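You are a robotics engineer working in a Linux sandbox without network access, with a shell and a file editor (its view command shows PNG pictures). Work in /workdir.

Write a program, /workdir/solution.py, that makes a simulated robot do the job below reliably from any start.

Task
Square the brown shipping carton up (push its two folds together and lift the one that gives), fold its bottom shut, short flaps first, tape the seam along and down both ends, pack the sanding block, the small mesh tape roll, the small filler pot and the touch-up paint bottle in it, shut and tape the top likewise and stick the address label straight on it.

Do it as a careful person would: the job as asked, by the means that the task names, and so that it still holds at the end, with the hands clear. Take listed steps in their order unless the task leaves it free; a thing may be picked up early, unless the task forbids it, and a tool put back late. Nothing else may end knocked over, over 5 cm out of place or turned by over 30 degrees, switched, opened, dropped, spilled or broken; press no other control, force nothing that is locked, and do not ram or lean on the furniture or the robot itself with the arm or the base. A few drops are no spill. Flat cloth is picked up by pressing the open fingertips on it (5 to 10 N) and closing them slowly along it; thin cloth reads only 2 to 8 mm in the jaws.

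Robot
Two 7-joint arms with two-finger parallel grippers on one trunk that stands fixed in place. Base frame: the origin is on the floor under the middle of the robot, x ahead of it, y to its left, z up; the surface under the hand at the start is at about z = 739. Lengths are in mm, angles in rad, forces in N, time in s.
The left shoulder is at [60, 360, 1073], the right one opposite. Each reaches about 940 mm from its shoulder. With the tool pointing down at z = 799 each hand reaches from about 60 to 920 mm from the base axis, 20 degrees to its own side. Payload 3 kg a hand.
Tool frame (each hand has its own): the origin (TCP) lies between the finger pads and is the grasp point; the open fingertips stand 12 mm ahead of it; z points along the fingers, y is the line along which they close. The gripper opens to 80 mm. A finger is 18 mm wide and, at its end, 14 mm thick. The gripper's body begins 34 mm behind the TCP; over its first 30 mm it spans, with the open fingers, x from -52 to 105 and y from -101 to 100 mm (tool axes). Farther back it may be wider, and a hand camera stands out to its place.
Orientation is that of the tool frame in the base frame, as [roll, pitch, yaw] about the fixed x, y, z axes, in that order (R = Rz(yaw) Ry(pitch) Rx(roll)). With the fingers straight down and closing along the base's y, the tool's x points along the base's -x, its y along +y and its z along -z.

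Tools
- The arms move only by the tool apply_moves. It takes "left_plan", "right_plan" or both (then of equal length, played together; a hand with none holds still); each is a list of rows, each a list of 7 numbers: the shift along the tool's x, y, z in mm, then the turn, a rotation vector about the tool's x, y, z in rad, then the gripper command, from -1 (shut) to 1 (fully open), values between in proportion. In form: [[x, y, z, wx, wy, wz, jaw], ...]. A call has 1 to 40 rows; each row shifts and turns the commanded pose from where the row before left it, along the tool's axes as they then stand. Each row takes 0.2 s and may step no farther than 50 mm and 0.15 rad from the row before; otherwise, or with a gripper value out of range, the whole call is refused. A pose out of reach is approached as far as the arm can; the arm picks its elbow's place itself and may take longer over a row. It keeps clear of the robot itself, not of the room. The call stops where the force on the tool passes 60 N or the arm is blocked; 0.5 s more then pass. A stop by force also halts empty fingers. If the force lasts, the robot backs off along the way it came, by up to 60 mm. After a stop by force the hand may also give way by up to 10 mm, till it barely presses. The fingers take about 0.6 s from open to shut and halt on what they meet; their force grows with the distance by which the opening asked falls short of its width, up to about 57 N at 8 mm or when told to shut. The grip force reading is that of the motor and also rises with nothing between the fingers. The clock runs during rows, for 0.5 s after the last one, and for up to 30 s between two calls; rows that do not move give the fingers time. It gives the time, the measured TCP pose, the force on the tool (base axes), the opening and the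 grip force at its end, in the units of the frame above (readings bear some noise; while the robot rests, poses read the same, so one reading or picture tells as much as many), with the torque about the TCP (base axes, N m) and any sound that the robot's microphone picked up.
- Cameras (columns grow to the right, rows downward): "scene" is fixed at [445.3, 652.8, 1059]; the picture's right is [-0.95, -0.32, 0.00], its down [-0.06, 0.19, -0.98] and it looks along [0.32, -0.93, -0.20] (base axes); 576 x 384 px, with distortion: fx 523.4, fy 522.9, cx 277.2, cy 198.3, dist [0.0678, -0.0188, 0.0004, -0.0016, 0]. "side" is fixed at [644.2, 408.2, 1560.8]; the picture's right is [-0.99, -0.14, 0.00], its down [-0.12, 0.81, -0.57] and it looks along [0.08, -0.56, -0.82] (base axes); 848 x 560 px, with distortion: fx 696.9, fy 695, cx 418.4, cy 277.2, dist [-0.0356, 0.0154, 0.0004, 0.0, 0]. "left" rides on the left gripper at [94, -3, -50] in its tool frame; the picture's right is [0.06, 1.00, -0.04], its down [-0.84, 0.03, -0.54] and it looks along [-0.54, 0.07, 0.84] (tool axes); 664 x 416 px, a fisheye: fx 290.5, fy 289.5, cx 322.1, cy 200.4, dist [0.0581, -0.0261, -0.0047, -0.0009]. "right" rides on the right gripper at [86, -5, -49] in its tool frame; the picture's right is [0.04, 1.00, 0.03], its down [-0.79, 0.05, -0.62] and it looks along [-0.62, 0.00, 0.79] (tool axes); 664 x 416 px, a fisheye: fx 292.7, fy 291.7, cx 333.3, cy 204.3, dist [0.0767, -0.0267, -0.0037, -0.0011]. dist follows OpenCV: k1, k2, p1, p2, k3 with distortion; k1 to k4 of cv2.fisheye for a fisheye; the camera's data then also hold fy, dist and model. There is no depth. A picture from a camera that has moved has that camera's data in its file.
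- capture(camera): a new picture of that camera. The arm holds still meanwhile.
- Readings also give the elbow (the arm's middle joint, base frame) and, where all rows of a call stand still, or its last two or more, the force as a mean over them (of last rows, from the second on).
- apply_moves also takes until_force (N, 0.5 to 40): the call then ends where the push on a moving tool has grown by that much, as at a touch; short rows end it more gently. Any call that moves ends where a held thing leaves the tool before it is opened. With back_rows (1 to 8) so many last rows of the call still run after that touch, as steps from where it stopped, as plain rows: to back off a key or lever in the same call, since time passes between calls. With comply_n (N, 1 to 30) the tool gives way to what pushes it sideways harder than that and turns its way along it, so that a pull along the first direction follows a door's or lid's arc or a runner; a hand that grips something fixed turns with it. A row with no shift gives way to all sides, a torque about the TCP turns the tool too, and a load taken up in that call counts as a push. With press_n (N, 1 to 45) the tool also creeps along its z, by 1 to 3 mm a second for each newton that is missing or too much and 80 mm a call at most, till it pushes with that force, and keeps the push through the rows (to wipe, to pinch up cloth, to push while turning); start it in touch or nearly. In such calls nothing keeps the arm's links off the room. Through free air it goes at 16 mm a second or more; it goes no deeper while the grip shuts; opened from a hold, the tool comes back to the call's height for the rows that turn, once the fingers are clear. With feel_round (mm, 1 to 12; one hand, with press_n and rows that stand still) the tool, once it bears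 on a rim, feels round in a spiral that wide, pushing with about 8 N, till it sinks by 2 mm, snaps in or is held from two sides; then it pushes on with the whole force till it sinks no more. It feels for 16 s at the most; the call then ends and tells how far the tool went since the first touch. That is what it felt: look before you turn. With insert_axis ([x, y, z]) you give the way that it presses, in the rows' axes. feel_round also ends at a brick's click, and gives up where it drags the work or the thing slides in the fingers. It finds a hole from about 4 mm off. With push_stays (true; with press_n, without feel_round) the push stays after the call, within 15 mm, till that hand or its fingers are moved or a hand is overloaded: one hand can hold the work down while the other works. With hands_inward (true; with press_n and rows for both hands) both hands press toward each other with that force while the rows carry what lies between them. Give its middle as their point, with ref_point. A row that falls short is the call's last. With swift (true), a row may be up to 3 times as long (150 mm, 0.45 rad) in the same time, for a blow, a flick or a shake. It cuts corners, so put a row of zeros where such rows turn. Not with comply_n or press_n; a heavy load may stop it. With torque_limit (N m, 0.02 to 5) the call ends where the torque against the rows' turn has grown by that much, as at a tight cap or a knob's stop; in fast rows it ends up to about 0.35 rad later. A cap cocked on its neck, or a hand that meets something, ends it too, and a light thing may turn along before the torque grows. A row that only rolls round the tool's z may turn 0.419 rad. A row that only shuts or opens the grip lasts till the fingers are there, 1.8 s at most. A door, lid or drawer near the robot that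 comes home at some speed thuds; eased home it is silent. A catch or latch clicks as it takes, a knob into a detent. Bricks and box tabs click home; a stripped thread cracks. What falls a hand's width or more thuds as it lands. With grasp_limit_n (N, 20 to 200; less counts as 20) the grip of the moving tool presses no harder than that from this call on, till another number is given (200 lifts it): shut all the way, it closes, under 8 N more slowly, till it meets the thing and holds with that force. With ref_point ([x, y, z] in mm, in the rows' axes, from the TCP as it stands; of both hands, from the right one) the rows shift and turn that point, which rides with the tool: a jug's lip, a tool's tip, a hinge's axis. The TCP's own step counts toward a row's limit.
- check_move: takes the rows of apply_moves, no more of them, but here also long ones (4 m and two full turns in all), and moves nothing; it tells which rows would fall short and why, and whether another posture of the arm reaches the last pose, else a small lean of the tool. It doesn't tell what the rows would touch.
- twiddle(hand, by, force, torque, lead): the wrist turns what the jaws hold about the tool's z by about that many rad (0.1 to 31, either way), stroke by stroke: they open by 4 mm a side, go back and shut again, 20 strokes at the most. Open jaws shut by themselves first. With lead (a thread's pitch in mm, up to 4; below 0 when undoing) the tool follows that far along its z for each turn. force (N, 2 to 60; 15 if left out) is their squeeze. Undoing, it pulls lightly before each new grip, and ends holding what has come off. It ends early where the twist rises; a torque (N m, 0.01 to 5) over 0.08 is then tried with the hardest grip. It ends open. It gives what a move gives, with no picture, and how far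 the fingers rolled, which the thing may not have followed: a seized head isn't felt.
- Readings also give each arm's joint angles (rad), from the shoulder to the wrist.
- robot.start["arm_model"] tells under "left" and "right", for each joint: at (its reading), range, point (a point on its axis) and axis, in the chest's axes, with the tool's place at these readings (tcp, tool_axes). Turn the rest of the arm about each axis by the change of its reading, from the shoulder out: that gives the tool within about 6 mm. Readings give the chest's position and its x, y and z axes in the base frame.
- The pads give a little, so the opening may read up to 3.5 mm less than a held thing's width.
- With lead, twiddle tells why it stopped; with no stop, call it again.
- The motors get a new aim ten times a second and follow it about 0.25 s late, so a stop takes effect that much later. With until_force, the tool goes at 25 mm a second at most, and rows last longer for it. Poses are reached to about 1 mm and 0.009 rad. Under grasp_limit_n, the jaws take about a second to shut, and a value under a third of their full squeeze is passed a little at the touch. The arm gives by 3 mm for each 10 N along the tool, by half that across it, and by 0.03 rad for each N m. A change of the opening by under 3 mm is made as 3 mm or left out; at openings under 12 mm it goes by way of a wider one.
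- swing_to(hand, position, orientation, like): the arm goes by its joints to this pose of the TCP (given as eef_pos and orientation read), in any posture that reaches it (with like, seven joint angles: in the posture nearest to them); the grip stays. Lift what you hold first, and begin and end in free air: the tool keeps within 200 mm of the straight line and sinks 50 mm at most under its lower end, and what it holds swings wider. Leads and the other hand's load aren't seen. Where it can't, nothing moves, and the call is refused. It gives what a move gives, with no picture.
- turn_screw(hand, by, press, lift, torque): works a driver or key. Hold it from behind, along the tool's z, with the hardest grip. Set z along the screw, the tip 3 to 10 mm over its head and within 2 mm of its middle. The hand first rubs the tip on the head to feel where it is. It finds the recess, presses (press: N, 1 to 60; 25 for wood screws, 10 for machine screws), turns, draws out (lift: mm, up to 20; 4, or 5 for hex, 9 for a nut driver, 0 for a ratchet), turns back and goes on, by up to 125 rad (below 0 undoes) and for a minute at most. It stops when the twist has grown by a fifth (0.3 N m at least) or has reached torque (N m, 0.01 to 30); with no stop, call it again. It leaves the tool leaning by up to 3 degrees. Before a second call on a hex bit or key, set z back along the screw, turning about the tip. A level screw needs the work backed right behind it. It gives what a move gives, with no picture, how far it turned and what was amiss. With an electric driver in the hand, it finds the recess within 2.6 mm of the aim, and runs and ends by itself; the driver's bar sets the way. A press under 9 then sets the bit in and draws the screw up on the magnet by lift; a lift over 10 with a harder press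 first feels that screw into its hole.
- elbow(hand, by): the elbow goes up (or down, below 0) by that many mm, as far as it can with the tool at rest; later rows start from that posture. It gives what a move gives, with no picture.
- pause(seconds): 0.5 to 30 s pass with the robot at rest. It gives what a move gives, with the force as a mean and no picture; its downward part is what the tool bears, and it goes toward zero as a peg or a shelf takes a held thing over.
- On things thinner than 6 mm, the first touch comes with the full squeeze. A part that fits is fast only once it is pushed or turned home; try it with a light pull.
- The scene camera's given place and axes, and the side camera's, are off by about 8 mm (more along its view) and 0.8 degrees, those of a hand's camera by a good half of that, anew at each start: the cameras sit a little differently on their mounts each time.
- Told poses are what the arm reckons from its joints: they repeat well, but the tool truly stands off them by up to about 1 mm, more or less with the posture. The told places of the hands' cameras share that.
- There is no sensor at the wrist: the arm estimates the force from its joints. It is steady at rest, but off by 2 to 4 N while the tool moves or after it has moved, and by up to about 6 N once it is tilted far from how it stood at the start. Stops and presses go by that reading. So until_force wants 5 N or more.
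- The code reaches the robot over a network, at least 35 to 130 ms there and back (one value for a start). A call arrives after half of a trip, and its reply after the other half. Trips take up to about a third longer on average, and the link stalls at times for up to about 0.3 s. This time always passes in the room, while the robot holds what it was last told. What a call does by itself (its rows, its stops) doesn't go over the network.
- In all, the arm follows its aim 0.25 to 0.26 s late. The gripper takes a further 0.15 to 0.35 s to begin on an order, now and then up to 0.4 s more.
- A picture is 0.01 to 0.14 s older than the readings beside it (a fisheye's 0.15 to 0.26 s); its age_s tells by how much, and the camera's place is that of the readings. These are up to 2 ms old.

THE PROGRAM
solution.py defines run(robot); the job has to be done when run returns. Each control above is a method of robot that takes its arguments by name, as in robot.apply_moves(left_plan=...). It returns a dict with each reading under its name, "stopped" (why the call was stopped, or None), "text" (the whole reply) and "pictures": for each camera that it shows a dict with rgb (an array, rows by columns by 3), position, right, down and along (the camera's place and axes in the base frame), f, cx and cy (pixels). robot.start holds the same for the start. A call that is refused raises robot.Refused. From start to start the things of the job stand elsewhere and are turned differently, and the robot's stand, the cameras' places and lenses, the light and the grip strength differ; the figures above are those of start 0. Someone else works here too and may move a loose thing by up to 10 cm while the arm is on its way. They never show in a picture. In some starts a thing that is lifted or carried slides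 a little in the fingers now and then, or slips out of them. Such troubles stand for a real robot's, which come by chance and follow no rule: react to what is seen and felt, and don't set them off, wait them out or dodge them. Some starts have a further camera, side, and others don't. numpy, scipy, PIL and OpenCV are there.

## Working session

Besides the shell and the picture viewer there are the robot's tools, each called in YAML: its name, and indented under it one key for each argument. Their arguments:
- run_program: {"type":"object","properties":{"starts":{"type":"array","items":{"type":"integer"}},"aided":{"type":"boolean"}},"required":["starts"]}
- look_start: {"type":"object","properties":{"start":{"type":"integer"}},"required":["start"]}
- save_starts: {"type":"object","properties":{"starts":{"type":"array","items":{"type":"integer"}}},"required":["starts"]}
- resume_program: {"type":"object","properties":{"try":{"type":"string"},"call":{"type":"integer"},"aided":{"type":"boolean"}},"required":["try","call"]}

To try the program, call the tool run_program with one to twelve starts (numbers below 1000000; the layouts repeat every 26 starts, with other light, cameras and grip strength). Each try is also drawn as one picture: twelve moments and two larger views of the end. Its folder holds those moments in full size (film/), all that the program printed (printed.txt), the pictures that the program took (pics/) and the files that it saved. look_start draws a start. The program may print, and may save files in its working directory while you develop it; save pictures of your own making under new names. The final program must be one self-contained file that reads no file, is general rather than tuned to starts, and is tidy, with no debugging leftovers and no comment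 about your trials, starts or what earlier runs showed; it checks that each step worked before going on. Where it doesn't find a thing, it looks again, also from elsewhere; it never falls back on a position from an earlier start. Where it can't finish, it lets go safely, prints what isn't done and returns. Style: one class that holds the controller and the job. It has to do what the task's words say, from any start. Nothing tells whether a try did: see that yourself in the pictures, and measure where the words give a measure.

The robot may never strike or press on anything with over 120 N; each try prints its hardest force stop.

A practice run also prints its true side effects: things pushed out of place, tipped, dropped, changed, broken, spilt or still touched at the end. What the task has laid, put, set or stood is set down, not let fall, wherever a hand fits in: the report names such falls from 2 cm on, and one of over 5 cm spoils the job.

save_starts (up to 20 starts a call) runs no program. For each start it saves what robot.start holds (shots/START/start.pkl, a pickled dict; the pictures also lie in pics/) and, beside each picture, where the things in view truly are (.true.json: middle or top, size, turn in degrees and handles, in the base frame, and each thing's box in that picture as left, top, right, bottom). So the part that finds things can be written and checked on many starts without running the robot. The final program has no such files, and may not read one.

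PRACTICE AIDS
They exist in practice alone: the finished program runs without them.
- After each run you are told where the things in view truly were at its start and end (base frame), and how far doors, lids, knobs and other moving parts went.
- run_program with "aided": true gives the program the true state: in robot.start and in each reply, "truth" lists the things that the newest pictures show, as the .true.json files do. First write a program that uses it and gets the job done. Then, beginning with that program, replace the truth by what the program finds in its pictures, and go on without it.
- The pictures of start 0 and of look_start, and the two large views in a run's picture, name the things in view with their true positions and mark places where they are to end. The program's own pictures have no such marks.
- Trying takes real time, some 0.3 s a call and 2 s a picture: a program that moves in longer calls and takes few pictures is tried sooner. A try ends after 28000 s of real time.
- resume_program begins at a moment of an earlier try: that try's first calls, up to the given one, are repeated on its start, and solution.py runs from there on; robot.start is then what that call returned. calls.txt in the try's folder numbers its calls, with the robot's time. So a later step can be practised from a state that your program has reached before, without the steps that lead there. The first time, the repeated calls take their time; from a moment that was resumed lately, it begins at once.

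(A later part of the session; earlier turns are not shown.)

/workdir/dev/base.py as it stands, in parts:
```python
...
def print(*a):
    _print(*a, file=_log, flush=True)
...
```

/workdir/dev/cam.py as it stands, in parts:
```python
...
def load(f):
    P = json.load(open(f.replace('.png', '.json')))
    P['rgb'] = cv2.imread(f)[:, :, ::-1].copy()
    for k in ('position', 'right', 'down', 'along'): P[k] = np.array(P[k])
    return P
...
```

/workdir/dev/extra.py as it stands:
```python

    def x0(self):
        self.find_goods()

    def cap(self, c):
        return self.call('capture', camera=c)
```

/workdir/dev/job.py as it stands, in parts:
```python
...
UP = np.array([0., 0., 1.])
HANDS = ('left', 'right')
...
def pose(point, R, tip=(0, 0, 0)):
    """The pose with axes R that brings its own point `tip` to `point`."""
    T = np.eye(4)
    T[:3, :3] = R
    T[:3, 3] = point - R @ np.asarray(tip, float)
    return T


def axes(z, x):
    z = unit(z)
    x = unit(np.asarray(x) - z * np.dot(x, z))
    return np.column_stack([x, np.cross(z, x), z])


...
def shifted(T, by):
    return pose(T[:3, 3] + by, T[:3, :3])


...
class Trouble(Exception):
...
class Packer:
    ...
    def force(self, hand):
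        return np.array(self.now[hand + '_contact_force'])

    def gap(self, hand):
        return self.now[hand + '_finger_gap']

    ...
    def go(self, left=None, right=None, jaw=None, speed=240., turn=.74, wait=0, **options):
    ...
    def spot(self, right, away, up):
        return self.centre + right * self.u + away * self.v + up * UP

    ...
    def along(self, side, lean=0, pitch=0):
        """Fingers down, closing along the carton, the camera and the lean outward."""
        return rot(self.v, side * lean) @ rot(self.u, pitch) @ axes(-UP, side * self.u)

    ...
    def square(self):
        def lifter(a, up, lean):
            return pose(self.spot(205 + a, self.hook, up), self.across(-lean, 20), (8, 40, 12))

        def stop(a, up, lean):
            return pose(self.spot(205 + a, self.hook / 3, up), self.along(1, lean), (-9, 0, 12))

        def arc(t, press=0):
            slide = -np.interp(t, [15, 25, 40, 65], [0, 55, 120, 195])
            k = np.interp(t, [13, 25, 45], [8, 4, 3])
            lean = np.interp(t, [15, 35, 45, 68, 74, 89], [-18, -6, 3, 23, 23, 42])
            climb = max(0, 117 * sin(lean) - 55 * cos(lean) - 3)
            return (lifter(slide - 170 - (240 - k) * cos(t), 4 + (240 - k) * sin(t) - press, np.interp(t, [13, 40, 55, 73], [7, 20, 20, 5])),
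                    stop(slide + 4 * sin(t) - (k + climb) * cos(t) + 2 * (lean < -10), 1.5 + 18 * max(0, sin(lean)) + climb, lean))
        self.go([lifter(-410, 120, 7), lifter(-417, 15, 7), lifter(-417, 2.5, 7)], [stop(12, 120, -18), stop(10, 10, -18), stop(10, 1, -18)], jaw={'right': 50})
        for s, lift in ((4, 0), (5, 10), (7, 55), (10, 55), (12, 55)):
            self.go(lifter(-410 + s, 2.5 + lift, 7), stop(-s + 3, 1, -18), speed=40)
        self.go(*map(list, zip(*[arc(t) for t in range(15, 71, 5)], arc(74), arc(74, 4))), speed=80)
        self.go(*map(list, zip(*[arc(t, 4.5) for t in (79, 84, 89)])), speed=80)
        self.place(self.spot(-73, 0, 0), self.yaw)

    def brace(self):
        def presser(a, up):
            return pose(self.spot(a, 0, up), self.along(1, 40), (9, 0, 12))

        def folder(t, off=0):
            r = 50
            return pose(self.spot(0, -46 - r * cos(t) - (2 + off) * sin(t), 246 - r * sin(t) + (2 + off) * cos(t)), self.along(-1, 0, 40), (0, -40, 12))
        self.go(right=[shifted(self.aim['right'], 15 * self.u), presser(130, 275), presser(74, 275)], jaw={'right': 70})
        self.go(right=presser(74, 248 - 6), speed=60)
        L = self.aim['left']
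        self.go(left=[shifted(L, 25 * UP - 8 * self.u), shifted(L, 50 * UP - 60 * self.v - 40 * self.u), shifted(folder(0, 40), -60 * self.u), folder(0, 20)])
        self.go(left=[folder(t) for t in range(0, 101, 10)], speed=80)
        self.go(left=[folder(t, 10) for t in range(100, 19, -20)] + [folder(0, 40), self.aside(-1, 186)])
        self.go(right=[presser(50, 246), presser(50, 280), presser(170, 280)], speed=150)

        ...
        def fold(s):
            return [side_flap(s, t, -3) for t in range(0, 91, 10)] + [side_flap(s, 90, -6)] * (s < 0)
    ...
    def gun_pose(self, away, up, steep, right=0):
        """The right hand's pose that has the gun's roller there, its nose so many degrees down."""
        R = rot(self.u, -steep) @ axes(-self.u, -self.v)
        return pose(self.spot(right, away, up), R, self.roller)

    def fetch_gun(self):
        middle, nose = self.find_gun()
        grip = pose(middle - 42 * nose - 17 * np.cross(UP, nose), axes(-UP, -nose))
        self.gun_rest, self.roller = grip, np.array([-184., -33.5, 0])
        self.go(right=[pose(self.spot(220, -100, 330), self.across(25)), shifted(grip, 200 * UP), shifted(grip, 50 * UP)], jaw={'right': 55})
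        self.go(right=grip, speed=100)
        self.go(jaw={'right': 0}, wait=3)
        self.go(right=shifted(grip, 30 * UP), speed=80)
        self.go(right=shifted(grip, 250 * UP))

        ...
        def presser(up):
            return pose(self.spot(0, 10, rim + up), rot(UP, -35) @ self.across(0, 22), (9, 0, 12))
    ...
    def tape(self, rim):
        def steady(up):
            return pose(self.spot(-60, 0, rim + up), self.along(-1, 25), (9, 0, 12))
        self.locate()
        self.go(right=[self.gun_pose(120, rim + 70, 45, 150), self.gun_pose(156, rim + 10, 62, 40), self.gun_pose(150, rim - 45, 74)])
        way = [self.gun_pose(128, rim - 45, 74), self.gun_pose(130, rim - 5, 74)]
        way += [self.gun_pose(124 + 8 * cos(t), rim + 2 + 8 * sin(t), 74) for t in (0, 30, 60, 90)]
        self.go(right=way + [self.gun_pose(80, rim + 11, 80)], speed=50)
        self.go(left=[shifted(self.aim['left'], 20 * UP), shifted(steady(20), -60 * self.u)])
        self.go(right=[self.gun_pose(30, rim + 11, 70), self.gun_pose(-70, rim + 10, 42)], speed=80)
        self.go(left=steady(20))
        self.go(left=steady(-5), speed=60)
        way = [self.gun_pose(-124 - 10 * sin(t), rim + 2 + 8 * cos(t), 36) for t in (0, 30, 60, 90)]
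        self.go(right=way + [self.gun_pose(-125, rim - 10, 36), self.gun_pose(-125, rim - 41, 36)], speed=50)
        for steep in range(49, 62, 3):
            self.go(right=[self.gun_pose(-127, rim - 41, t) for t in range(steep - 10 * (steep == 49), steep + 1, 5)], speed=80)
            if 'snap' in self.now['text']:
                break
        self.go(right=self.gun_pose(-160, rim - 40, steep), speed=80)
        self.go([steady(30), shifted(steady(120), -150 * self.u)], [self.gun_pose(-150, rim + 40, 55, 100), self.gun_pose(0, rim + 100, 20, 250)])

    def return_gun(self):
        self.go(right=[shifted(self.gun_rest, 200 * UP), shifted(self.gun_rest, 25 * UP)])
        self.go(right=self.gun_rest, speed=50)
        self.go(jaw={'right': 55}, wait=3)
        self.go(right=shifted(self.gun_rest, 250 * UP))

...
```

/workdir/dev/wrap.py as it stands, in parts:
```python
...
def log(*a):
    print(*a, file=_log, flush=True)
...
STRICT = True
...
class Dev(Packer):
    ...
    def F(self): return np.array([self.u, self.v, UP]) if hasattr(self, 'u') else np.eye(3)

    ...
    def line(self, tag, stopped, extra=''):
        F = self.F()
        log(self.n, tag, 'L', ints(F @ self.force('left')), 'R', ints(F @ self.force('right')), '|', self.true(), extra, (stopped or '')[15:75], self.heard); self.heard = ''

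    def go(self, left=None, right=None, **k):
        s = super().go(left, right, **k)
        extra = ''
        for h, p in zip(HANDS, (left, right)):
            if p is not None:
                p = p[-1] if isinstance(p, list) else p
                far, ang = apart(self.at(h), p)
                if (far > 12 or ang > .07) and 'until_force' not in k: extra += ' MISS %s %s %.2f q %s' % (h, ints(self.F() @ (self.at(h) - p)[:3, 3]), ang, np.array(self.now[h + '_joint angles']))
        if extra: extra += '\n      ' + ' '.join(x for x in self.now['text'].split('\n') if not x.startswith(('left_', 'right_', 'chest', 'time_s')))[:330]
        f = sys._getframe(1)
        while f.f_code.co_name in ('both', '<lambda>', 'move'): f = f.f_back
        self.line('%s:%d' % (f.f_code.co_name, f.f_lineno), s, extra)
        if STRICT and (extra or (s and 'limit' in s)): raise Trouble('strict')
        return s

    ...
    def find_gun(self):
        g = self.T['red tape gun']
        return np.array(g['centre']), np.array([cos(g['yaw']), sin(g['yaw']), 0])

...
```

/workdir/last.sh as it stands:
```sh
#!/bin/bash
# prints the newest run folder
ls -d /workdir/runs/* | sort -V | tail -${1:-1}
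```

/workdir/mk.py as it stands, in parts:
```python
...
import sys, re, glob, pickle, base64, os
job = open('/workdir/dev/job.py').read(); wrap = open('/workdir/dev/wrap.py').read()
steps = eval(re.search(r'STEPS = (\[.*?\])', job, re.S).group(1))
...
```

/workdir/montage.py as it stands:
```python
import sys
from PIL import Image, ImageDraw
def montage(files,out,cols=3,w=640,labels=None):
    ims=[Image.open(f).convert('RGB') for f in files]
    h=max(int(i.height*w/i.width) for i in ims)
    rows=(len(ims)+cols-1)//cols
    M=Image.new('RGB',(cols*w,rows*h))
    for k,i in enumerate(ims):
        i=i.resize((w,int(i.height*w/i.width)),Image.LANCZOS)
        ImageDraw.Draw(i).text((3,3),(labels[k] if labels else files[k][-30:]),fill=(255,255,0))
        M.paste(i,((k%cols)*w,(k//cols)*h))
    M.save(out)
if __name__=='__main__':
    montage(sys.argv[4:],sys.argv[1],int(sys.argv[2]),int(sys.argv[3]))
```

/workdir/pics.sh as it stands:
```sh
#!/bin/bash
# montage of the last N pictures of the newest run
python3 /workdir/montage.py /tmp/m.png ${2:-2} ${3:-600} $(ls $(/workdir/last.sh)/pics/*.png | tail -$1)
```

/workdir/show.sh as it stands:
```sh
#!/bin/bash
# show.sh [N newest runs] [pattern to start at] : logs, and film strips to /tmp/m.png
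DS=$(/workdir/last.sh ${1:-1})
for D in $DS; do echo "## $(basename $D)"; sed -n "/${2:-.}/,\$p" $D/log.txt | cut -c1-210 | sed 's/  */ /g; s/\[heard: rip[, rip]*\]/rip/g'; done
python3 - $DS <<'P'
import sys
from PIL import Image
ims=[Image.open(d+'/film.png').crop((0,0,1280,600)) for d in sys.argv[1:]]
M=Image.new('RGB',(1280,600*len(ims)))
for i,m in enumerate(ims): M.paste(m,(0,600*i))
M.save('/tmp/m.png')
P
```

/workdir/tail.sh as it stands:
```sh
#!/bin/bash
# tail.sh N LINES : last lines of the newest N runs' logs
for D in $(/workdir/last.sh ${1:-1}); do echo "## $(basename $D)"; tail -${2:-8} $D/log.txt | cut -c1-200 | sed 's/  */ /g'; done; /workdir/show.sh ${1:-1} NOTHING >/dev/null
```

```bash
cd /workdir && ./tail.sh 2 14; for D in $(./last.sh 2); do sed -n '/square:203/,/== steer/p' $D/log.txt; done
```

```text
## 054_start2
25 tip:234 L 0,-2,2 R -1,2,0 | c=0,4,39 y21 tilt3 th23 
26 tip:235 L -1,-2,4 R 1,3,2 | c=0,4,39 y21 tilt3 th23 
== short_bottom t=61
27 ready:270 L 0,-1,1 R -1,1,2 | c=0,4,39 y21 tilt3 th23 
28 swing L 1,2,1 R -1,0,1 | c=0,4,39 y21 tilt3 th23 
29 fold_short:292 L 0,-1,0 R -2,0,2 | c=0,0,39 y0 tilt3 th23 
30 fold_short:293 L 0,0,1 R -2,1,2 | c=0,0,39 y0 tilt3 th23 
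31 fold_short:295 L 0,0,1 R -3,1,1 | c=0,0,39 y0 tilt3 th23 
32 fold_short:296 L 0,0,1 R -1,2,1 | c=0,0,39 y0 tilt3 th23 
33 fold_short:297 L 1,-1,2 R -1,1,2 | c=0,0,39 y0 tilt3 th23 
34 fold_short:302 L 0,-1,0 R -4,2,3 | c=0,0,39 y0 tilt3 th23 
35 fold_short:303 L 0,0,1 R -3,2,3 | c=0,0,39 y0 tilt3 th23 MISS left 24,-8,-86 0.45 q [ 0.5 0.3 0.4 2.1 -0.8 0.5 -0.1]
 left hand out of reach, approached as far as the arm can: row 4 (row 4: the arm would meet the other arm; short by 6.0 mm and 0.035 rad) left joints allow a turn about the tool's z of: [3.142, -
TROUBLE strict
## 054_start12
49 tape:353 L 2,0,13 R 0,-1,-7 | c=0,0,136 y0 th88 gun -43,18,14 roller -1,151,141 
50 tape:356 L 1,-1,12 R 0,1,-2 | c=0,-1,136 y0 th88 gun -43,18,13 roller -1,81,199 
51 tape:357 L 1,0,4 R 1,1,-5 | c=-136,-2,136 y40 th88 b:90,90,90,69 gun -43,18,14 roller 3,83,196 
52 tape:358 L 0,-2,3 R 2,2,-3 | c=-100,-36,136 y-38 th88 b:90,89,82,75 gun -42,21,13 roller 2,-67,199 
53 tape:359 L -3,1,3 R 1,-2,-2 | c=-80,-42,136 y40 th88 b:90,90,88,80 gun -45,19,8 roller 2,-68,199 
54 tape:360 L 0,1,13 R 1,-3,-1 | c=-81,-42,136 y40 th88 gun -45,18,8 roller 1,-68,198 
55 tape:362 L -1,-1,14 R 0,-1,4 | c=-81,-43,136 y40 th88 b:90,90,90,74 gun -40,31,-2 roller -1,-118,154 
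56 tape:364 L 0,0,14 R -1,0,6 | c=-81,-43,136 y40 th88 gun -39,34,-3 roller -2,-118,154 
57 tape:364 L 0,0,13 R -1,-2,6 | c=-81,-43,136 y40 th88 gun -39,35,-3 roller -3,-117,155 
58 tape:364 L 0,1,13 R 0,-3,7 | c=-81,-43,136 y40 th88 gun -38,36,-3 roller -4,-116,155 
59 tape:364 L 0,0,14 R -1,-4,10 | c=-81,-42,136 y40 th88 gun -37,36,-3 roller -3,-115,155 
60 tape:364 L 1,1,13 R -1,-3,9 | c=-81,-43,136 y40 th88 gun -36,37,-3 roller -4,-114,155 MISS right -1,0,6 0.07 q [-0.8 -0.3 1.1 2.7 2.2 1.5 0.1]
 right joints allow a turn about the tool's z of: [1.92, -4.363] 
TROUBLE strict
8 square:203 L -4,0,10 R 2,1,-5 | c=-106,0,122 y0 tilt73 th76   
9 square:204 L -3,2,14 R 1,2,0 | c=-79,-1,122 y0 tilt88 th88   
== brace t=18
10 brace:214 L -2,2,16 R 1,3,1 | c=-6,-1,122 y1 tilt88 th88   
11 brace:215 L -3,2,15 R 0,0,8 | c=-5,0,122 y0 tilt88 th88   
12 brace:217 L 0,2,1 R 1,3,2 | c=-74,-6,39 y0 tilt3 th23    [heard: thud]
13 brace:218 L 1,0,0 R 2,3,1 | c=-74,-6,39 y0 tilt3 th23   
14 brace:219 L 1,2,3 R 1,3,1 | c=-74,-6,39 y0 tilt3 th23   
15 brace:220 L 0,-1,0 R 0,2,0 | c=-74,-6,39 y0 tilt3 th23   
== steer t=35
8 square:203 L -4,-1,11 R 4,0,-6 | c=-107,1,122 y0 tilt73 th76   
9 square:204 L -1,2,19 R -1,0,-2 | c=-79,1,124 y0 tilt88 th88   
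== brace t=19
10 brace:214 L 0,2,17 R 1,-1,-2 | c=-6,1,124 y0 tilt88 th88   
11 brace:215 L 0,3,17 R 1,-4,9 | c=-6,1,124 y0 tilt88 th88   
12 brace:217 L 0,1,1 R -1,-1,10 | c=-5,1,129 y-1 tilt88 th84   
13 brace:218 L 0,-5,3 R 1,5,9 | c=-1,11,124 y-5 tilt88 th88 b:86,0,0,0   
14 brace:219 L 1,2,3 R 0,3,9 | c=-1,10,124 y-1 tilt88 th88 b:42,0,0,0   
15 brace:220 L 0,2,3 R 1,-1,-1 | c=-12,10,122 y-6 tilt82 th82 b:42,0,-4,0   
== steer t=36
```

```bash
cd /workdir && sed -n '/== stand/,/^49 /p' runs/054_start12/log.txt | cut -c1-150 | sed 's/  */ /g'; python3 montage.py /tmp/m.png 3 500 $(ls runs/054_start12/film/*.png | sed -n '8,10p')
```

```text
== stand t=48
21 tip:229 L 2,-2,2 R -1,-1,-2 | c=6,8,122 y1 tilt82 th82 
22 tip:230 L -11,-2,6 R 13,0,-3 | c=0,10,124 y1 th90 b:42,0,-1,0 
23 tip:231 L -11,-2,2 R 13,-2,-5 | c=0,10,146 y-21 th90 
24 tip:233 L -12,-2,2 R 13,-2,-3 | c=0,1,152 y0 th91 
25 tip:234 L 3,1,2 R -2,0,-3 | c=1,-2,136 y1 th84 
26 tip:235 L 1,-2,1 R 0,0,-3 | c=1,-2,136 y1 th84 
== short_bottom t=62
27 ready:270 L 0,2,2 R 0,-1,-1 | c=1,-2,136 y1 th84 
28 fold_short:292 L 0,3,-1 R 0,0,-1 | c=0,0,136 y0 th84 
29 fold_short:293 L 0,2,-1 R 1,-4,8 | c=-7,1,136 y-4 th88 b:93,0,-2,0 
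30 fold_short:295 L 1,-2,7 R 2,1,7 | c=0,3,136 y-1 th88 b:94,90,-2,0 
31 fold_short:296 L 1,0,5 R 0,0,-1 | c=0,3,136 y-1 th88 b:52,92,-2,0 
32 fold_short:297 L 2,0,4 R -1,-2,0 | c=0,3,136 y-1 th88 
33 fold_short:302 L 2,0,4 R 1,-1,2 | c=1,2,136 y-1 th88 b:92,93,-2,0 
34 fold_short:303 L -1,-1,3 R 0,-2,4 | c=1,2,136 y-1 th88 
== long_bottom t=82
35 fold_long:313 L 2,1,2 R 1,-2,4 | c=0,0,136 y0 th88 
36 fold_long:314 L -2,-4,13 R 3,0,4 | c=2,0,136 y0 th88 b:92,91,90,0 
37 fold_long:315 L 0,-2,15 R 0,-2,0 | c=2,1,136 y0 th88 
38 fold_long:316 L -3,-2,14 R 3,-1,6 | c=1,0,136 y0 th88 b:90,90,90,90 
39 fold_long:317 L 2,-1,1 R 1,-1,-1 | c=1,0,136 y0 th88 b:89,89,51,44 
== fetch_gun t=95
40 fetch_gun:334 L 1,-2,2 R 1,-1,0 | c=1,0,136 y0 th88 
41 fetch_gun:335 L 0,-2,2 R 1,-1,0 | c=1,0,136 y0 th88 
42 fetch_gun:336 L 1,-2,2 R 1,0,0 | c=1,0,136 y0 th88 gun -45,17,-1 roller 177,315,28 
43 fetch_gun:337 L 1,-2,2 R 0,-1,-6 | c=1,0,136 y0 th88 gun -45,18,0 roller 177,315,56 
44 fetch_gun:338 L 2,-1,2 R 0,0,-5 | c=1,0,136 y0 th88 gun -43,17,14 roller 178,315,278 
== shut_bottom t=107
45 shut:344 L 0,1,0 R 1,-1,-5 | c=0,0,136 y0 th88 gun -44,17,14 roller 177,315,278 
46 shut:345 L 1,2,2 R 2,-2,-5 | c=0,0,136 y0 th88 b:89,89,51,50 gun -43,17,14 roller 177,315,278 
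47 shut:346 L 2,1,8 R 1,-1,-5 | c=-4,0,136 y0 th88 b:89,89,69,66 gun -42,17,14 roller 177,315,278 
48 shut:347 L 1,0,13 R 1,-1,-5 | c=-2,0,136 y0 th88 b:90,90,90,90 gun -43,17,14 roller 177,315,279 
== tape_bottom t=115
49 tape:353 L 2,0,13 R 0,-1,-7 | c=0,0,136 y0 th88 gun -43,18,14 roller -1,151,141 
```

View /tmp/m.png

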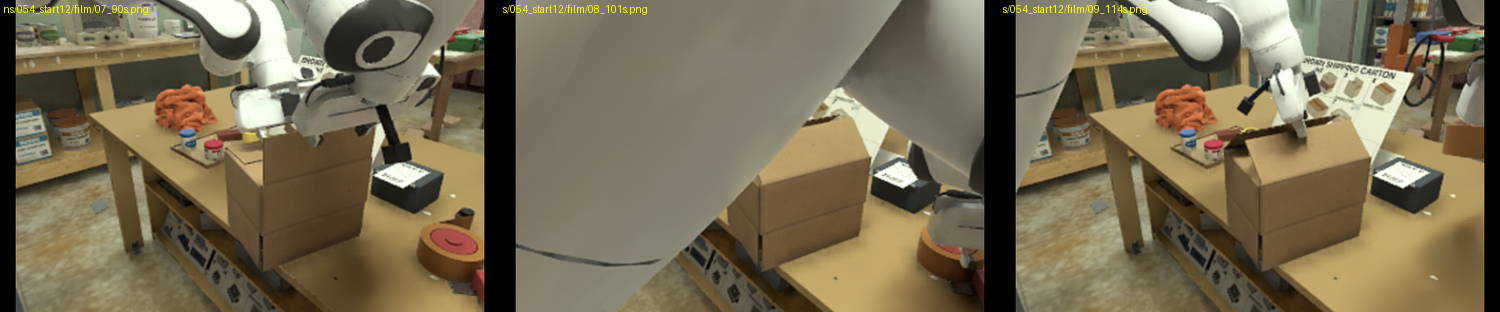

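```bash
cd /workdir && python3 - <<'E'
s=open('/workdir/dev/job.py').read()
s=s.replace("return pose(self.spot(a, 0, up), self.along(1, 40), (9, 0, 12))","return pose(self.spot(a, 0, up), self.along(1, 50), (9, 0, 12))")
s=s.replace("presser(130, 275), presser(74, 275)]","presser(125, 275), presser(56, 275)]").replace("presser(74, 248 - 6), speed=60","[presser(56, 247), presser(57, 239)], speed=60")
s=s.replace("arc(t, 4.5) for t in (79, 84, 89)","arc(t, 4) for t in (79, 85, 90)").replace("[15, 35, 45, 68, 74, 89]","[15, 35, 45, 68, 74, 90]")
s=s.replace("[shifted(L, 25 * UP - 8 * self.u),","[shifted(L, 4 * UP), shifted(L, 25 * UP - 15 * self.u),")
s=s.replace("[presser(50, 246), presser(50, 280), presser(170, 280)]","[presser(37, 245), presser(37, 280), presser(170, 280)]")
open('/workdir/dev/job.py','w').write(s)
w=open('/workdir/dev/wrap.py').read()
w=w.replace("        if STRICT and (extra","        if 'thud' in self.now['text']: raise Trouble('thud')\n        if STRICT and (extra")
open('/workdir/dev/wrap.py','w').write(w)
E
cat >> dev/extra.py <<'E'

    def x1(self):
        log(self.T['red tape gun'])
        for back, low in ((32, 0), (45, 0), (55, 0)):
            middle, nose = self.find_gun()
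            grip = pose(middle - back * nose - 17 * np.cross(UP, nose) - low * UP, axes(-UP, -nose))
            self.gun_rest, self.roller = grip, np.array([-184., -33.5, 0])
            self.go(right=[shifted(grip, 250 * UP), shifted(grip, 60 * UP)], jaw={'right': 50})
            if back == 32: self.cap('right')
            self.go(right=grip, speed=100)
            t0 = np.array(self.now['right_torque']); f0 = self.force('right')
            self.go(jaw={'right': 0}, wait=3)
            if back == 32: self.cap('right')
            self.go(right=shifted(grip, 30 * UP), speed=80, wait=3)
            log('torque', (np.array(self.now['right_torque']) - t0) @ grip[:3, :3] * 100, self.force('right') - f0, self.now['right_finger_force'], self.gap('right'))
            self.go(right=shifted(grip, 250 * UP))
            self.cap('right')
            self.return_gun()
E
./mk.py 54:12 fetch_gun x1
```

```text
resume 054_start12 call 39
```

resume_program:
  try: "054_start12"
  call: 39
  aided: true

```text
start 12: the program ran to its end; ended at 143 s after 32 calls; force stops 0; side effects: none; picture: runs/055_start12/film.png
truly, at the start (base frame, mm): brown shipping carton middle [686.0, 55.0, 745.0], turned -87.0 degrees; sanding block middle [857.0, 401.0, 762.0], turned 63.0 degrees; brown shipping carton inside top [642.0, 53.0, 832.0], turned -87.0 degrees; small mesh tape roll middle [887.0, 317.0, 772.0], turned 113.0 degrees; small filler pot middle [729.0, 311.0, 774.0], turned 29.0 degrees; touch-up paint bottle middle [705.0, 420.0, 779.0], turned -174.0 degrees; address label middle [929.0, -190.0, 818.0], turned -92.0 degrees; brown shipping carton back bottom flap middle [601.0, -119.0, 755.0], turned to 0.0 degrees (shut 90.0, open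 0.0); brown shipping carton right bottom flap middle [607.0, -154.0, 748.0], turned to -0.0 degrees (shut 90.0, open 0.0); brown shipping carton back wall middle [695.0, -115.0, 755.0], turned to 178.0 degrees (shut 90.0, open 0.0); brown shipping carton right wall middle [697.0, -150.0, 748.0], turned to 2.0 degrees (shut 90.0, open 0.0); brown shipping carton front bottom flap middle [593.0, 50.0, 745.0], turned to 0.0 degrees (shut 90.0, open 0.0); brown shipping carton left bottom flap middle [595.0, 86.0, 752.0], turned to 0.0 degrees (shut 90.0, open 0.0); brown shipping carton left wall middle [685.0, 90.0, 752.0], turned to 2.0 degrees (shut 90.0, open 0.0); brown shipping carton back top flap middle [789.0, -110.0, 755.0], turned to 0.0 degrees (shut 90.0, open 0.0); brown shipping carton right top flap middle [787.0, -145.0, 748.0], turned to -0.0 degrees (shut 90.0, open 0.0)
truly, at the end (base frame, mm): brown shipping carton middle [675.0, -16.0, 880.0], turned 166.0 degrees; sanding block middle [857.0, 401.0, 762.0], turned 63.0 degrees; brown shipping carton inside top [653.0, -101.0, 924.0], turned 166.0 degrees; small mesh tape roll middle [887.0, 317.0, 772.0], turned 113.0 degrees; small filler pot middle [729.0, 311.0, 774.0], turned 29.0 degrees; touch-up paint bottle middle [705.0, 420.0, 779.0], turned -174.0 degrees; address label middle [929.0, -190.0, 818.0], turned -92.0 degrees; brown shipping carton front bottom flap middle [666.0, -49.0, 957.0], turned to 51.4 degrees (shut 90.0, open 0.0); brown shipping carton left bottom flap middle [727.0, -118.0, 927.0], turned to 88.9 degrees (shut 90.0, open 0.0); brown shipping carton right bottom flap middle [574.0, -82.0, 927.0], turned to 88.7 degrees (shut 90.0, open 0.0); brown shipping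 carton back bottom flap middle [633.0, -154.0, 961.0], turned to 44.1 degrees (shut 90.0, open 0.0); red tape gun middle [773.0, -395.0, 772.0], turned 40.0 degrees; brown shipping carton left wall middle [768.0, -130.0, 880.0], turned to 87.8 degrees (shut 90.0, open 0.0); brown shipping carton right wall middle [532.0, -70.0, 880.0], turned to 87.8 degrees (shut 90.0, open 0.0); brown shipping carton front top flap middle [674.0, -17.0, 786.0], turned to 1.1 degrees (shut 90.0, open 0.0); brown shipping carton back wall middle [626.0, -183.0, 880.0], turned to 92.2 degrees (shut 90.0, open 0.0)
truly, parts that move: brown shipping carton back bottom flap turns from 90 (shut) to 0 (open) degrees: 0 at the start, -0.1 to 90.3 on the way, 44.1 at the end; brown shipping carton right bottom flap turns from 90 (shut) to 0 (open) degrees: -0 at the start, -0 to 92.6 on the way, 88.7 at the end; brown shipping carton back wall turns from 90 (shut) to 0 (open) degrees: 178 at the start, 89.2 to 178 on the way, 92.2 at the end; brown shipping carton right wall turns from 90 (shut) to 0 (open) degrees: 2 at the start, 2 to 90.8 on the way, 87.8 at the end; brown shipping carton front bottom flap turns from 90 (shut) to 0 (open) degrees: 0 at the start, -4.3 to 90.3 on the way, 51.4 at the end; brown shipping carton left bottom flap turns from 90 (shut) to 0 (open) degrees: 0 at the start, 0 to 94.5 on the way, 88.9 at the end; brown shipping carton left wall turns from 90 (shut) to 0 (open) degrees: 2 at the start, 2 to 90.8 on the way, 87.8 at the end; brown shipping carton back top flap turns from 90 (shut) to 0 (open) degrees: 0 at the start, -0.2 to 2.2 on the way, 1 at the end
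```

```bash
cd /workdir && cat $(./last.sh)/log.txt | sed 's/c=.*th88//; s/w=.*y[0-9-]*//; s/roller.*//' | cut -c1-250; ./pics.sh 5 3 440
```

```text
== x1 t=95
{'name': 'red tape gun', 'centre': [773.0, -398.0, 772.0], 'size': [307.0, 125.0, 58.0], 'yaw': 40.0, 'tilt': 0, 'foot_top_z': [743.0, 801.0], 'handles': [[713.0, -472.0, 772.0]], 'n': 25}
40 x1:628 L 1,0,0 R -1,-1,-1 |    
42 x1:630 L 1,0,1 R 1,-1,0 |    
43 x1:632 L 1,0,1 R 1,-1,-1 |  gun -33,17,0 
45 x1:634 L 1,1,1 R 0,-1,-7 |  gun -33,17,-1 
torque [11.5 17.5 14. ] [ 0.6  0.6 -6.5] 23.3 21.9
46 x1:636 L 1,0,1 R 0,0,-6 |  gun -33,17,-1 
48 return_gun:371 L 2,1,2 R 0,0,-6 |  gun -34,17,-1 
49 return_gun:372 L 2,1,2 R 1,-2,-3 |  gun -33,17,0 
50 return_gun:373 L 2,1,2 R 0,-1,-1 |    
51 return_gun:374 L 1,0,2 R 1,-1,1 |    
52 x1:628 L 2,0,1 R 1,0,-2 |    
53 x1:630 L 1,-1,2 R 1,0,0 |    
54 x1:632 L 2,-1,2 R 1,-1,1 |  gun -46,17,-1 
55 x1:634 L 2,0,2 R 1,0,-5 |  gun -45,17,-1 
torque [12.9 42.2 11. ] [ 0.1 -0.5 -5.1] 22.9 21.9
56 x1:636 L 2,0,2 R -1,-2,-5 |  gun -44,17,14 
58 return_gun:371 L 0,0,2 R 0,0,-2 |  gun -46,17,7 
59 return_gun:372 L 0,-1,2 R 1,-1,3 |  gun -46,17,1 
60 return_gun:373 L 1,-1,2 R 1,-1,0 |    
61 return_gun:374 L 0,-1,2 R 0,-1,-1 |    
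62 x1:628 L 1,0,2 R 1,-1,0 |    
63 x1:630 L 0,0,2 R 1,-2,-1 |    
64 x1:632 L 0,0,2 R 0,-1,-1 |  gun -55,17,-1 
65 x1:634 L 0,-1,2 R 1,-2,-4 |  gun -55,17,7 
torque [-4.7 19.6 13. ] [-0.2 -0.3 -2.7] 22.7 21.9
66 x1:636 L 0,-1,2 R 1,-2,-4 |  gun -48,17,30 
68 return_gun:371 L 1,-1,2 R 1,-1,-2 |  gun -55,17,8 
69 return_gun:372 L 1,-1,2 R 1,-2,2 |  gun -55,17,2 
70 return_gun:373 L 1,-1,2 R 0,-1,0 |    
71 return_gun:374 L 1,0,2 R 0,0,-1 |    
```

View /tmp/m.png

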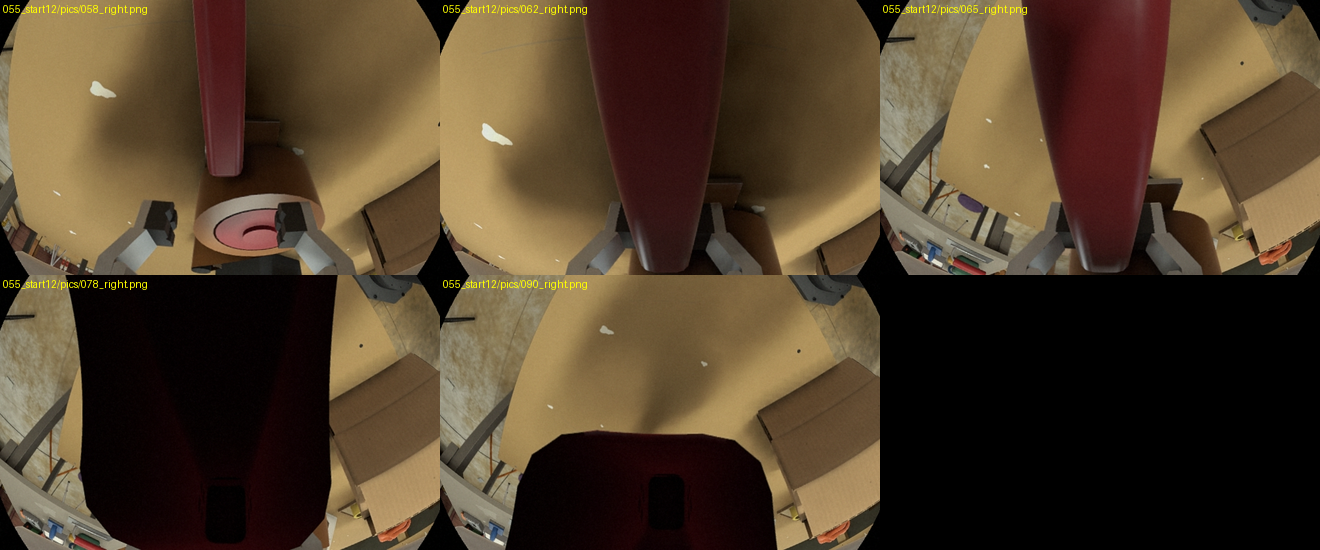

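```bash
cd /workdir
python3 - <<'E'
import pickle
for s in (0,12):
    S=pickle.load(open(f'shots/{s}/start.pkl','rb'))
    print(s,[k for k in S if not k.startswith(('left','right'))]); print(S['text'][-500:] if s else '')
E
grep -h -i "finger_force\|grip" runs/0[0-4]*/log.txt runs/*/printed.txt | cut -c1-160 | sort | uniq -c | sort -rn | head -8; grep -n "finger_force" dev/*.py | cut -c1-220 | head -5
```

```text
0 ['stopped', 'text', 'time_s', 'chest position', 'chest axes', 'pictures', 'arm_model']

12 ['stopped', 'text', 'time_s', 'chest position', 'chest axes', 'pictures', 'arm_model']
t angles: [0.026, -0.471, -0.003, 2.512, -0.003, 1.1, 0.023]
left_elbow: [-9.9, 361.9, 1392.0]
right_eef_pos: [546.6, -99.3, 1037.6]
right_orientation: [3.142, 0.0, -3.14]
right_contact_force: [0.0, 0.0, 0.0]
right_torque: [0.0, 0.0, 0.0]
right_finger_gap: 79.9
right_finger_force: 0.1
right_joint angles: [0.415, 0.047, 0.079, 2.101, -0.005, 0.993, 0.494]
right_elbow: [146.0, -314.8, 1385.1]
chest position: [-0.1, 0.1, 1072.9]
chest axes: [[1.0, 0.0001, 0.0], [-0.0001, 1.0, 0.0], [0.0, 0.0, 1.0]]
      1 {'stopped': None, 'time_s': 2.2, 'left_eef_pos': [501.8, 189.8, 1057.1], 'left_orientation': [3.141, 0.002, 3.14], 'left_contact_force': [0.3, -0.4, 0.9], 'left
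      1 right_finger_force: 0.1
      1 left_finger_force: 0.0
      1     self.swing('right', shifted(grip, 90 * UP))
dev/base.py:49:            if self.r[h + '_finger_force'] > 15: self.jaw[h] = 0
dev/extra.py:21:            log('torque', (np.array(self.now['right_torque']) - t0) @ grip[:3, :3] * 100, self.force('right') - f0, self.now['right_finger_force'], self.gap('right'))
```

```bash
cd /workdir && python3 - <<'E'
s=open('/workdir/dev/job.py').read()
s=s.replace("middle - 42 * nose - 17","middle - 33 * nose - 17").replace("[-184., -33.5, 0]","[-175., -33.5, 0]")
s=s.replace("shifted(grip, 50 * UP)], jaw={'right': 55})","shifted(grip, 50 * UP)], jaw={'right': 40})").replace("self.go(jaw={'right': 55}, wait=3)","self.go(jaw={'right': 40}, wait=3)")
s=s.replace("""        self.go(jaw={'right': 0}, wait=3)
        self.go(right=shifted(grip, 30 * UP), speed=80)
        self.go(right=shifted(grip, 250 * UP))
""","""        self.go(jaw={'right': 0}, wait=3, grasp_limit_n=200)
        self.go(right=[shifted(grip, up * UP) for up in (5, 15, 30, 220)], speed=120)
        self.go(right=self.gun_pose(120, 280, 45, 220), speed=150)
""")
s=s.replace("self.gun_pose(120, rim + 70, 45, 150), ","self.gun_pose(130, rim + 70, 50, 150), ")
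s=s.replace("self.go(right=[shifted(self.gun_rest, 200 * UP), shifted(self.gun_rest, 25 * UP)])","self.go(right=[shifted(self.gun_rest, up * UP) for up in (200, 40, 25)], speed=130)")
open('/workdir/dev/job.py','w').write(s)
w=open('/workdir/dev/wrap.py').read()
w=w.replace("        F = self.F()\n","        F = self.F()\n        extra += ''.join(' grip%s %d/%d' % (h[0], self.gap(h), self.now[h + '_finger_force']) for h in HANDS if self.now[h + '_finger_force'] > 8 and self.gap(h) > 2 and tag[:4] in ('pick', 'fetc', 'stee'))\n")
open('/workdir/dev/wrap.py','w').write(w)
E
OMP_NUM_THREADS=1 python3 dev/dry.py long_bottom return_gun 1 7 11 3 12;  ./mk.py - survey label
```

```text
 1 (607.0, -176.0, -15.0) slide -15,0 8
 7 (665.0, -96.0, -15.0) fetch_gun:338 rq4 50,rMISS 32
11 (638.0, -139.0, -35.0) slide 35,-15 8
 3 (648.0, -118.0, 35.0) 
12 (649.0, -104.0, -15.0) 
```

run_program:
  starts: [2,12]
  aided: true

```text
start 2: the program ran to its end; ended at 83 s after 35 calls; force stops 0; side effects: none; picture: runs/056_start2/film.png
truly, at the start (base frame, mm): brown shipping carton middle [666.0, -182.0, 732.0], turned -79.0 degrees; sanding block middle [699.0, 124.0, 749.0], turned -88.0 degrees; brown shipping carton inside top [622.0, -190.0, 819.0], turned -79.0 degrees; small mesh tape roll middle [834.0, 180.0, 761.0], turned -145.0 degrees; small filler pot middle [705.0, 226.0, 762.0], turned -14.0 degrees; touch-up paint bottle middle [836.0, 87.0, 768.0], turned 152.0 degrees; address label middle [892.0, -353.0, 806.0], turned -107.0 degrees; brown shipping carton front bottom flap middle [574.0, -199.0, 732.0], turned to 0.0 degrees (shut 90.0, open 0.0); brown shipping carton left bottom flap middle [571.0, -164.0, 739.0], turned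 to 0.0 degrees (shut 90.0, open 0.0); brown shipping carton back bottom flap middle [605.0, -366.0, 742.0], turned to 0.0 degrees (shut 90.0, open 0.0); brown shipping carton right bottom flap middle [616.0, -400.0, 735.0], turned to -0.0 degrees (shut 90.0, open 0.0); brown shipping carton left wall middle [659.0, -147.0, 739.0], turned to 2.0 degrees (shut 90.0, open 0.0); brown shipping carton back wall middle [698.0, -349.0, 742.0], turned to 178.0 degrees (shut 90.0, open 0.0); brown shipping carton right wall middle [704.0, -383.0, 735.0], turned to 2.0 degrees (shut 90.0, open 0.0); brown shipping carton left top flap middle [747.0, -130.0, 739.0], turned to 0.0 degrees (shut 90.0, open 0.0); brown shipping carton front top flap middle [758.0, -164.0, 732.0], turned to 0.0 degrees (shut 90.0, open 0.0)
truly, at the end (base frame, mm): brown shipping carton middle [627.0, 10.0, 751.0], turned -80.0 degrees; sanding block middle [697.0, 130.0, 749.0], turned -88.0 degrees; brown shipping carton inside top [585.0, -11.0, 837.0], turned -80.0 degrees; small mesh tape roll middle [834.0, 180.0, 761.0], turned -145.0 degrees; small filler pot middle [705.0, 226.0, 762.0], turned -14.0 degrees; touch-up paint bottle middle [836.0, 87.0, 768.0], turned 152.0 degrees; address label middle [892.0, -353.0, 806.0], turned -107.0 degrees; brown shipping carton back wall middle [655.0, -153.0, 794.0], turned to 157.6 degrees (shut 90.0, open 0.0); brown shipping carton back top flap middle [748.0, -137.0, 794.0], turned to 0.0 degrees (shut 90.0, open 0.0); brown shipping carton back bottom flap middle [563.0, -169.0, 794.0], turned to -0.0 degrees (shut 90.0, open 0.0); brown shipping carton right wall middle [661.0, -189.0, 752.0], turned to 22.4 degrees (shut 90.0, open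 0.0); brown shipping carton left bottom flap middle [532.0, 30.0, 793.0], turned to 0.2 degrees (shut 90.0, open 0.0); brown shipping carton right top flap middle [750.0, -173.0, 752.0], turned to 0.1 degrees (shut 90.0, open 0.0); brown shipping carton right bottom flap middle [573.0, -204.0, 752.0], turned to 0.2 degrees (shut 90.0, open 0.0); brown shipping carton left wall middle [621.0, 46.0, 793.0], turned to 22.4 degrees (shut 90.0, open 0.0); brown shipping carton front bottom flap middle [534.0, -6.0, 751.0], turned to 0.7 degrees (shut 90.0, open 0.0)
truly, parts that move: brown shipping carton front bottom flap turns from 90 (shut) to 0 (open) degrees: 0 at the start, 0 to 0.7 on the way, 0.7 at the end; brown shipping carton left bottom flap turns from 90 (shut) to 0 (open) degrees: 0 at the start, 0 to 0.2 on the way, 0.2 at the end; brown shipping carton back bottom flap turns from 90 (shut) to 0 (open) degrees: 0 at the start, 0 to 0 on the way, -0 at the end; brown shipping carton right bottom flap turns from 90 (shut) to 0 (open) degrees: -0 at the start, -0 to 0.2 on the way, 0.2 at the end; brown shipping carton left wall turns from 90 (shut) to 0 (open) degrees: 2 at the start, 2 to 88.9 on the way, 22.4 at the end; brown shipping carton back wall turns from 90 (shut) to 0 (open) degrees: 178 at the start, 91.2 to 178 on the way, 157.6 at the end; brown shipping carton right wall turns from 90 (shut) to 0 (open) degrees: 2 at the start, 2 to 88.9 on the way, 22.4 at the end; brown shipping carton left top flap turns from 90 (shut) to 0 (open) degrees: 0 at the start, -0.1 to 0.1 on the way, -0.1 at the end

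start 12: the program ran to its end; ended at 71 s after 28 calls; force stops 0; side effects: none; picture: runs/056_start12/film.png
truly, at the start (base frame, mm): brown shipping carton middle [686.0, 55.0, 745.0], turned -87.0 degrees; sanding block middle [857.0, 401.0, 762.0], turned 63.0 degrees; brown shipping carton inside top [642.0, 53.0, 832.0], turned -87.0 degrees; small mesh tape roll middle [887.0, 317.0, 772.0], turned 113.0 degrees; small filler pot middle [729.0, 311.0, 774.0], turned 29.0 degrees; touch-up paint bottle middle [705.0, 420.0, 779.0], turned -174.0 degrees; address label middle [929.0, -190.0, 818.0], turned -92.0 degrees; brown shipping carton back bottom flap middle [601.0, -119.0, 755.0], turned to 0.0 degrees (shut 90.0, open 0.0); brown shipping carton right bottom flap middle [607.0, -154.0, 748.0], turned to -0.0 degrees (shut 90.0, open 0.0); brown shipping carton back wall middle [695.0, -115.0, 755.0], turned to 178.0 degrees (shut 90.0, open 0.0); brown shipping carton right wall middle [697.0, -150.0, 748.0], turned to 2.0 degrees (shut 90.0, open 0.0); brown shipping carton front bottom flap middle [593.0, 50.0, 745.0], turned to 0.0 degrees (shut 90.0, open 0.0); brown shipping carton left bottom flap middle [595.0, 86.0, 752.0], turned to 0.0 degrees (shut 90.0, open 0.0); brown shipping carton left wall middle [685.0, 90.0, 752.0], turned to 2.0 degrees (shut 90.0, open 0.0); brown shipping carton back top flap middle [789.0, -110.0, 755.0], turned to 0.0 degrees (shut 90.0, open 0.0); brown shipping carton right top flap middle [787.0, -145.0, 748.0], turned to -0.0 degrees (shut 90.0, open 0.0)
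truly, at the end (base frame, mm): brown shipping carton middle [677.0, 242.0, 785.0], turned -88.0 degrees; sanding block middle [857.0, 401.0, 762.0], turned 63.0 degrees; brown shipping carton inside top [634.0, 211.0, 867.0], turned -88.0 degrees; small mesh tape roll middle [887.0, 317.0, 772.0], turned 113.0 degrees; small filler pot middle [730.0, 313.0, 774.0], turned 29.0 degrees; touch-up paint bottle middle [705.0, 420.0, 779.0], turned -174.0 degrees; address label middle [929.0, -190.0, 818.0], turned -92.0 degrees; brown shipping carton left bottom flap middle [587.0, 267.0, 835.0], turned to 0.1 degrees (shut 90.0, open 0.0); brown shipping carton back top flap middle [777.0, 74.0, 800.0], turned to 0.1 degrees (shut 90.0, open 0.0); brown shipping carton back wall middle [683.0, 71.0, 800.0], turned to 156.5 degrees (shut 90.0, open 0.0); brown shipping carton front bottom flap middle [584.0, 239.0, 785.0], turned to 0.1 degrees (shut 90.0, open 0.0); brown shipping carton back bottom flap middle [589.0, 68.0, 800.0], turned to -0.0 degrees (shut 90.0, open 0.0); brown shipping carton left wall middle [677.0, 269.0, 835.0], turned to 23.5 degrees (shut 90.0, open 0.0); brown shipping carton right top flap middle [773.0, 46.0, 751.0], turned to 0.4 degrees (shut 90.0, open 0.0); brown shipping carton right wall middle [684.0, 43.0, 751.0], turned to 23.5 degrees (shut 90.0, open 0.0); brown shipping carton left top flap middle [766.0, 272.0, 835.0], turned to 0.3 degrees (shut 90.0, open 0.0)
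truly, parts that move: brown shipping carton back bottom flap turns from 90 (shut) to 0 (open) degrees: 0 at the start, 0 to 0 on the way, -0 at the end; brown shipping carton right bottom flap turns from 90 (shut) to 0 (open) degrees: -0 at the start, -0 to 0.4 on the way, 0.4 at the end; brown shipping carton back wall turns from 90 (shut) to 0 (open) degrees: 178 at the start, 90.8 to 178 on the way, 156.5 at the end; brown shipping carton right wall turns from 90 (shut) to 0 (open) degrees: 2 at the start, 2 to 89.2 on the way, 23.5 at the end; brown shipping carton front bottom flap turns from 90 (shut) to 0 (open) degrees: 0 at the start, 0 to 0.1 on the way, 0.1 at the end; brown shipping carton left bottom flap turns from 90 (shut) to 0 (open) degrees: 0 at the start, 0 to 0.1 on the way, 0.1 at the end; brown shipping carton left wall turns from 90 (shut) to 0 (open) degrees: 2 at the start, 2 to 89.2 on the way, 23.5 at the end; brown shipping carton back top flap turns from 90 (shut) to 0 (open) degrees: 0 at the start, 0 to 0.1 on the way, 0.1 at the end
```

```bash
cd /workdir && ./tail.sh 2 8; for D in $(./last.sh 2); do grep -h "grip[lr]\|snap" $D/log.txt | sed 's/L .*th8.//; s/  */ /g' | cut -c1-110 | head -30; done
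```

```text
## 056_start2
30 fold_short:293 L 0,-1,1 R 0,1,3 | c=0,0,41 y0 tilt9 th22 
31 fold_short:295 L 0,-1,1 R 0,0,2 | c=0,0,41 y0 tilt9 th22 
32 fold_short:296 L -2,0,3 R -2,2,1 | c=0,0,41 y0 tilt9 th22 
33 fold_short:297 L 0,-1,2 R -1,0,2 | c=0,0,41 y0 tilt9 th22 
34 fold_short:302 L 0,0,2 R -2,1,2 | c=0,0,41 y0 tilt9 th22 
35 fold_short:303 L 0,-1,0 R -2,0,2 | c=0,0,41 y0 tilt9 th22 MISS left 24,-7,-83 0.44 q [ 0.4 0.2 0.4 2.3 -0.7 0.4 -0.2]
 left hand out of reach, approached as far as the arm can: row 4 (row 4: the arm would meet the other arm; short by 4.0 mm and 0.017 rad) left joints allow a turn about the tool's z of: [0.0, -2.
TROUBLE strict
## 056_start12
24 tip:233 L 1,-2,2 R -1,0,-3 | c=-262,-15,49 y12 tilt20 th24 
25 tip:234 L 3,-1,2 R -1,-1,-3 | c=-262,-15,49 y12 tilt20 th24 
26 tip:235 L 1,-3,3 R -1,0,-3 | c=-262,-15,49 y12 tilt20 th24 
== short_bottom t=62
27 ready:270 L 0,0,2 R 1,0,-1 | c=-262,-15,49 y12 tilt20 th24 
28 fold_short:292 L 1,3,-1 R 0,-1,0 | c=0,0,49 y0 tilt20 th24 MISS left -48,0,69 0.29 q [ 0.2 -0.5 0.1 2.8 0. 0.4 -1.2] MISS right 81,-42,65 0.31 q [ 0.4 1.1 0.5 0.5 -0.4 1.6 -0.7]
 right hand out of reach, approached as far as the arm can: row 11 (row 11: the arm is stretched; short by 18.0 mm and 0.052 rad) left joints allow a turn about the tool's z of: [3.316, -4.014] r
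TROUBLE strict
```

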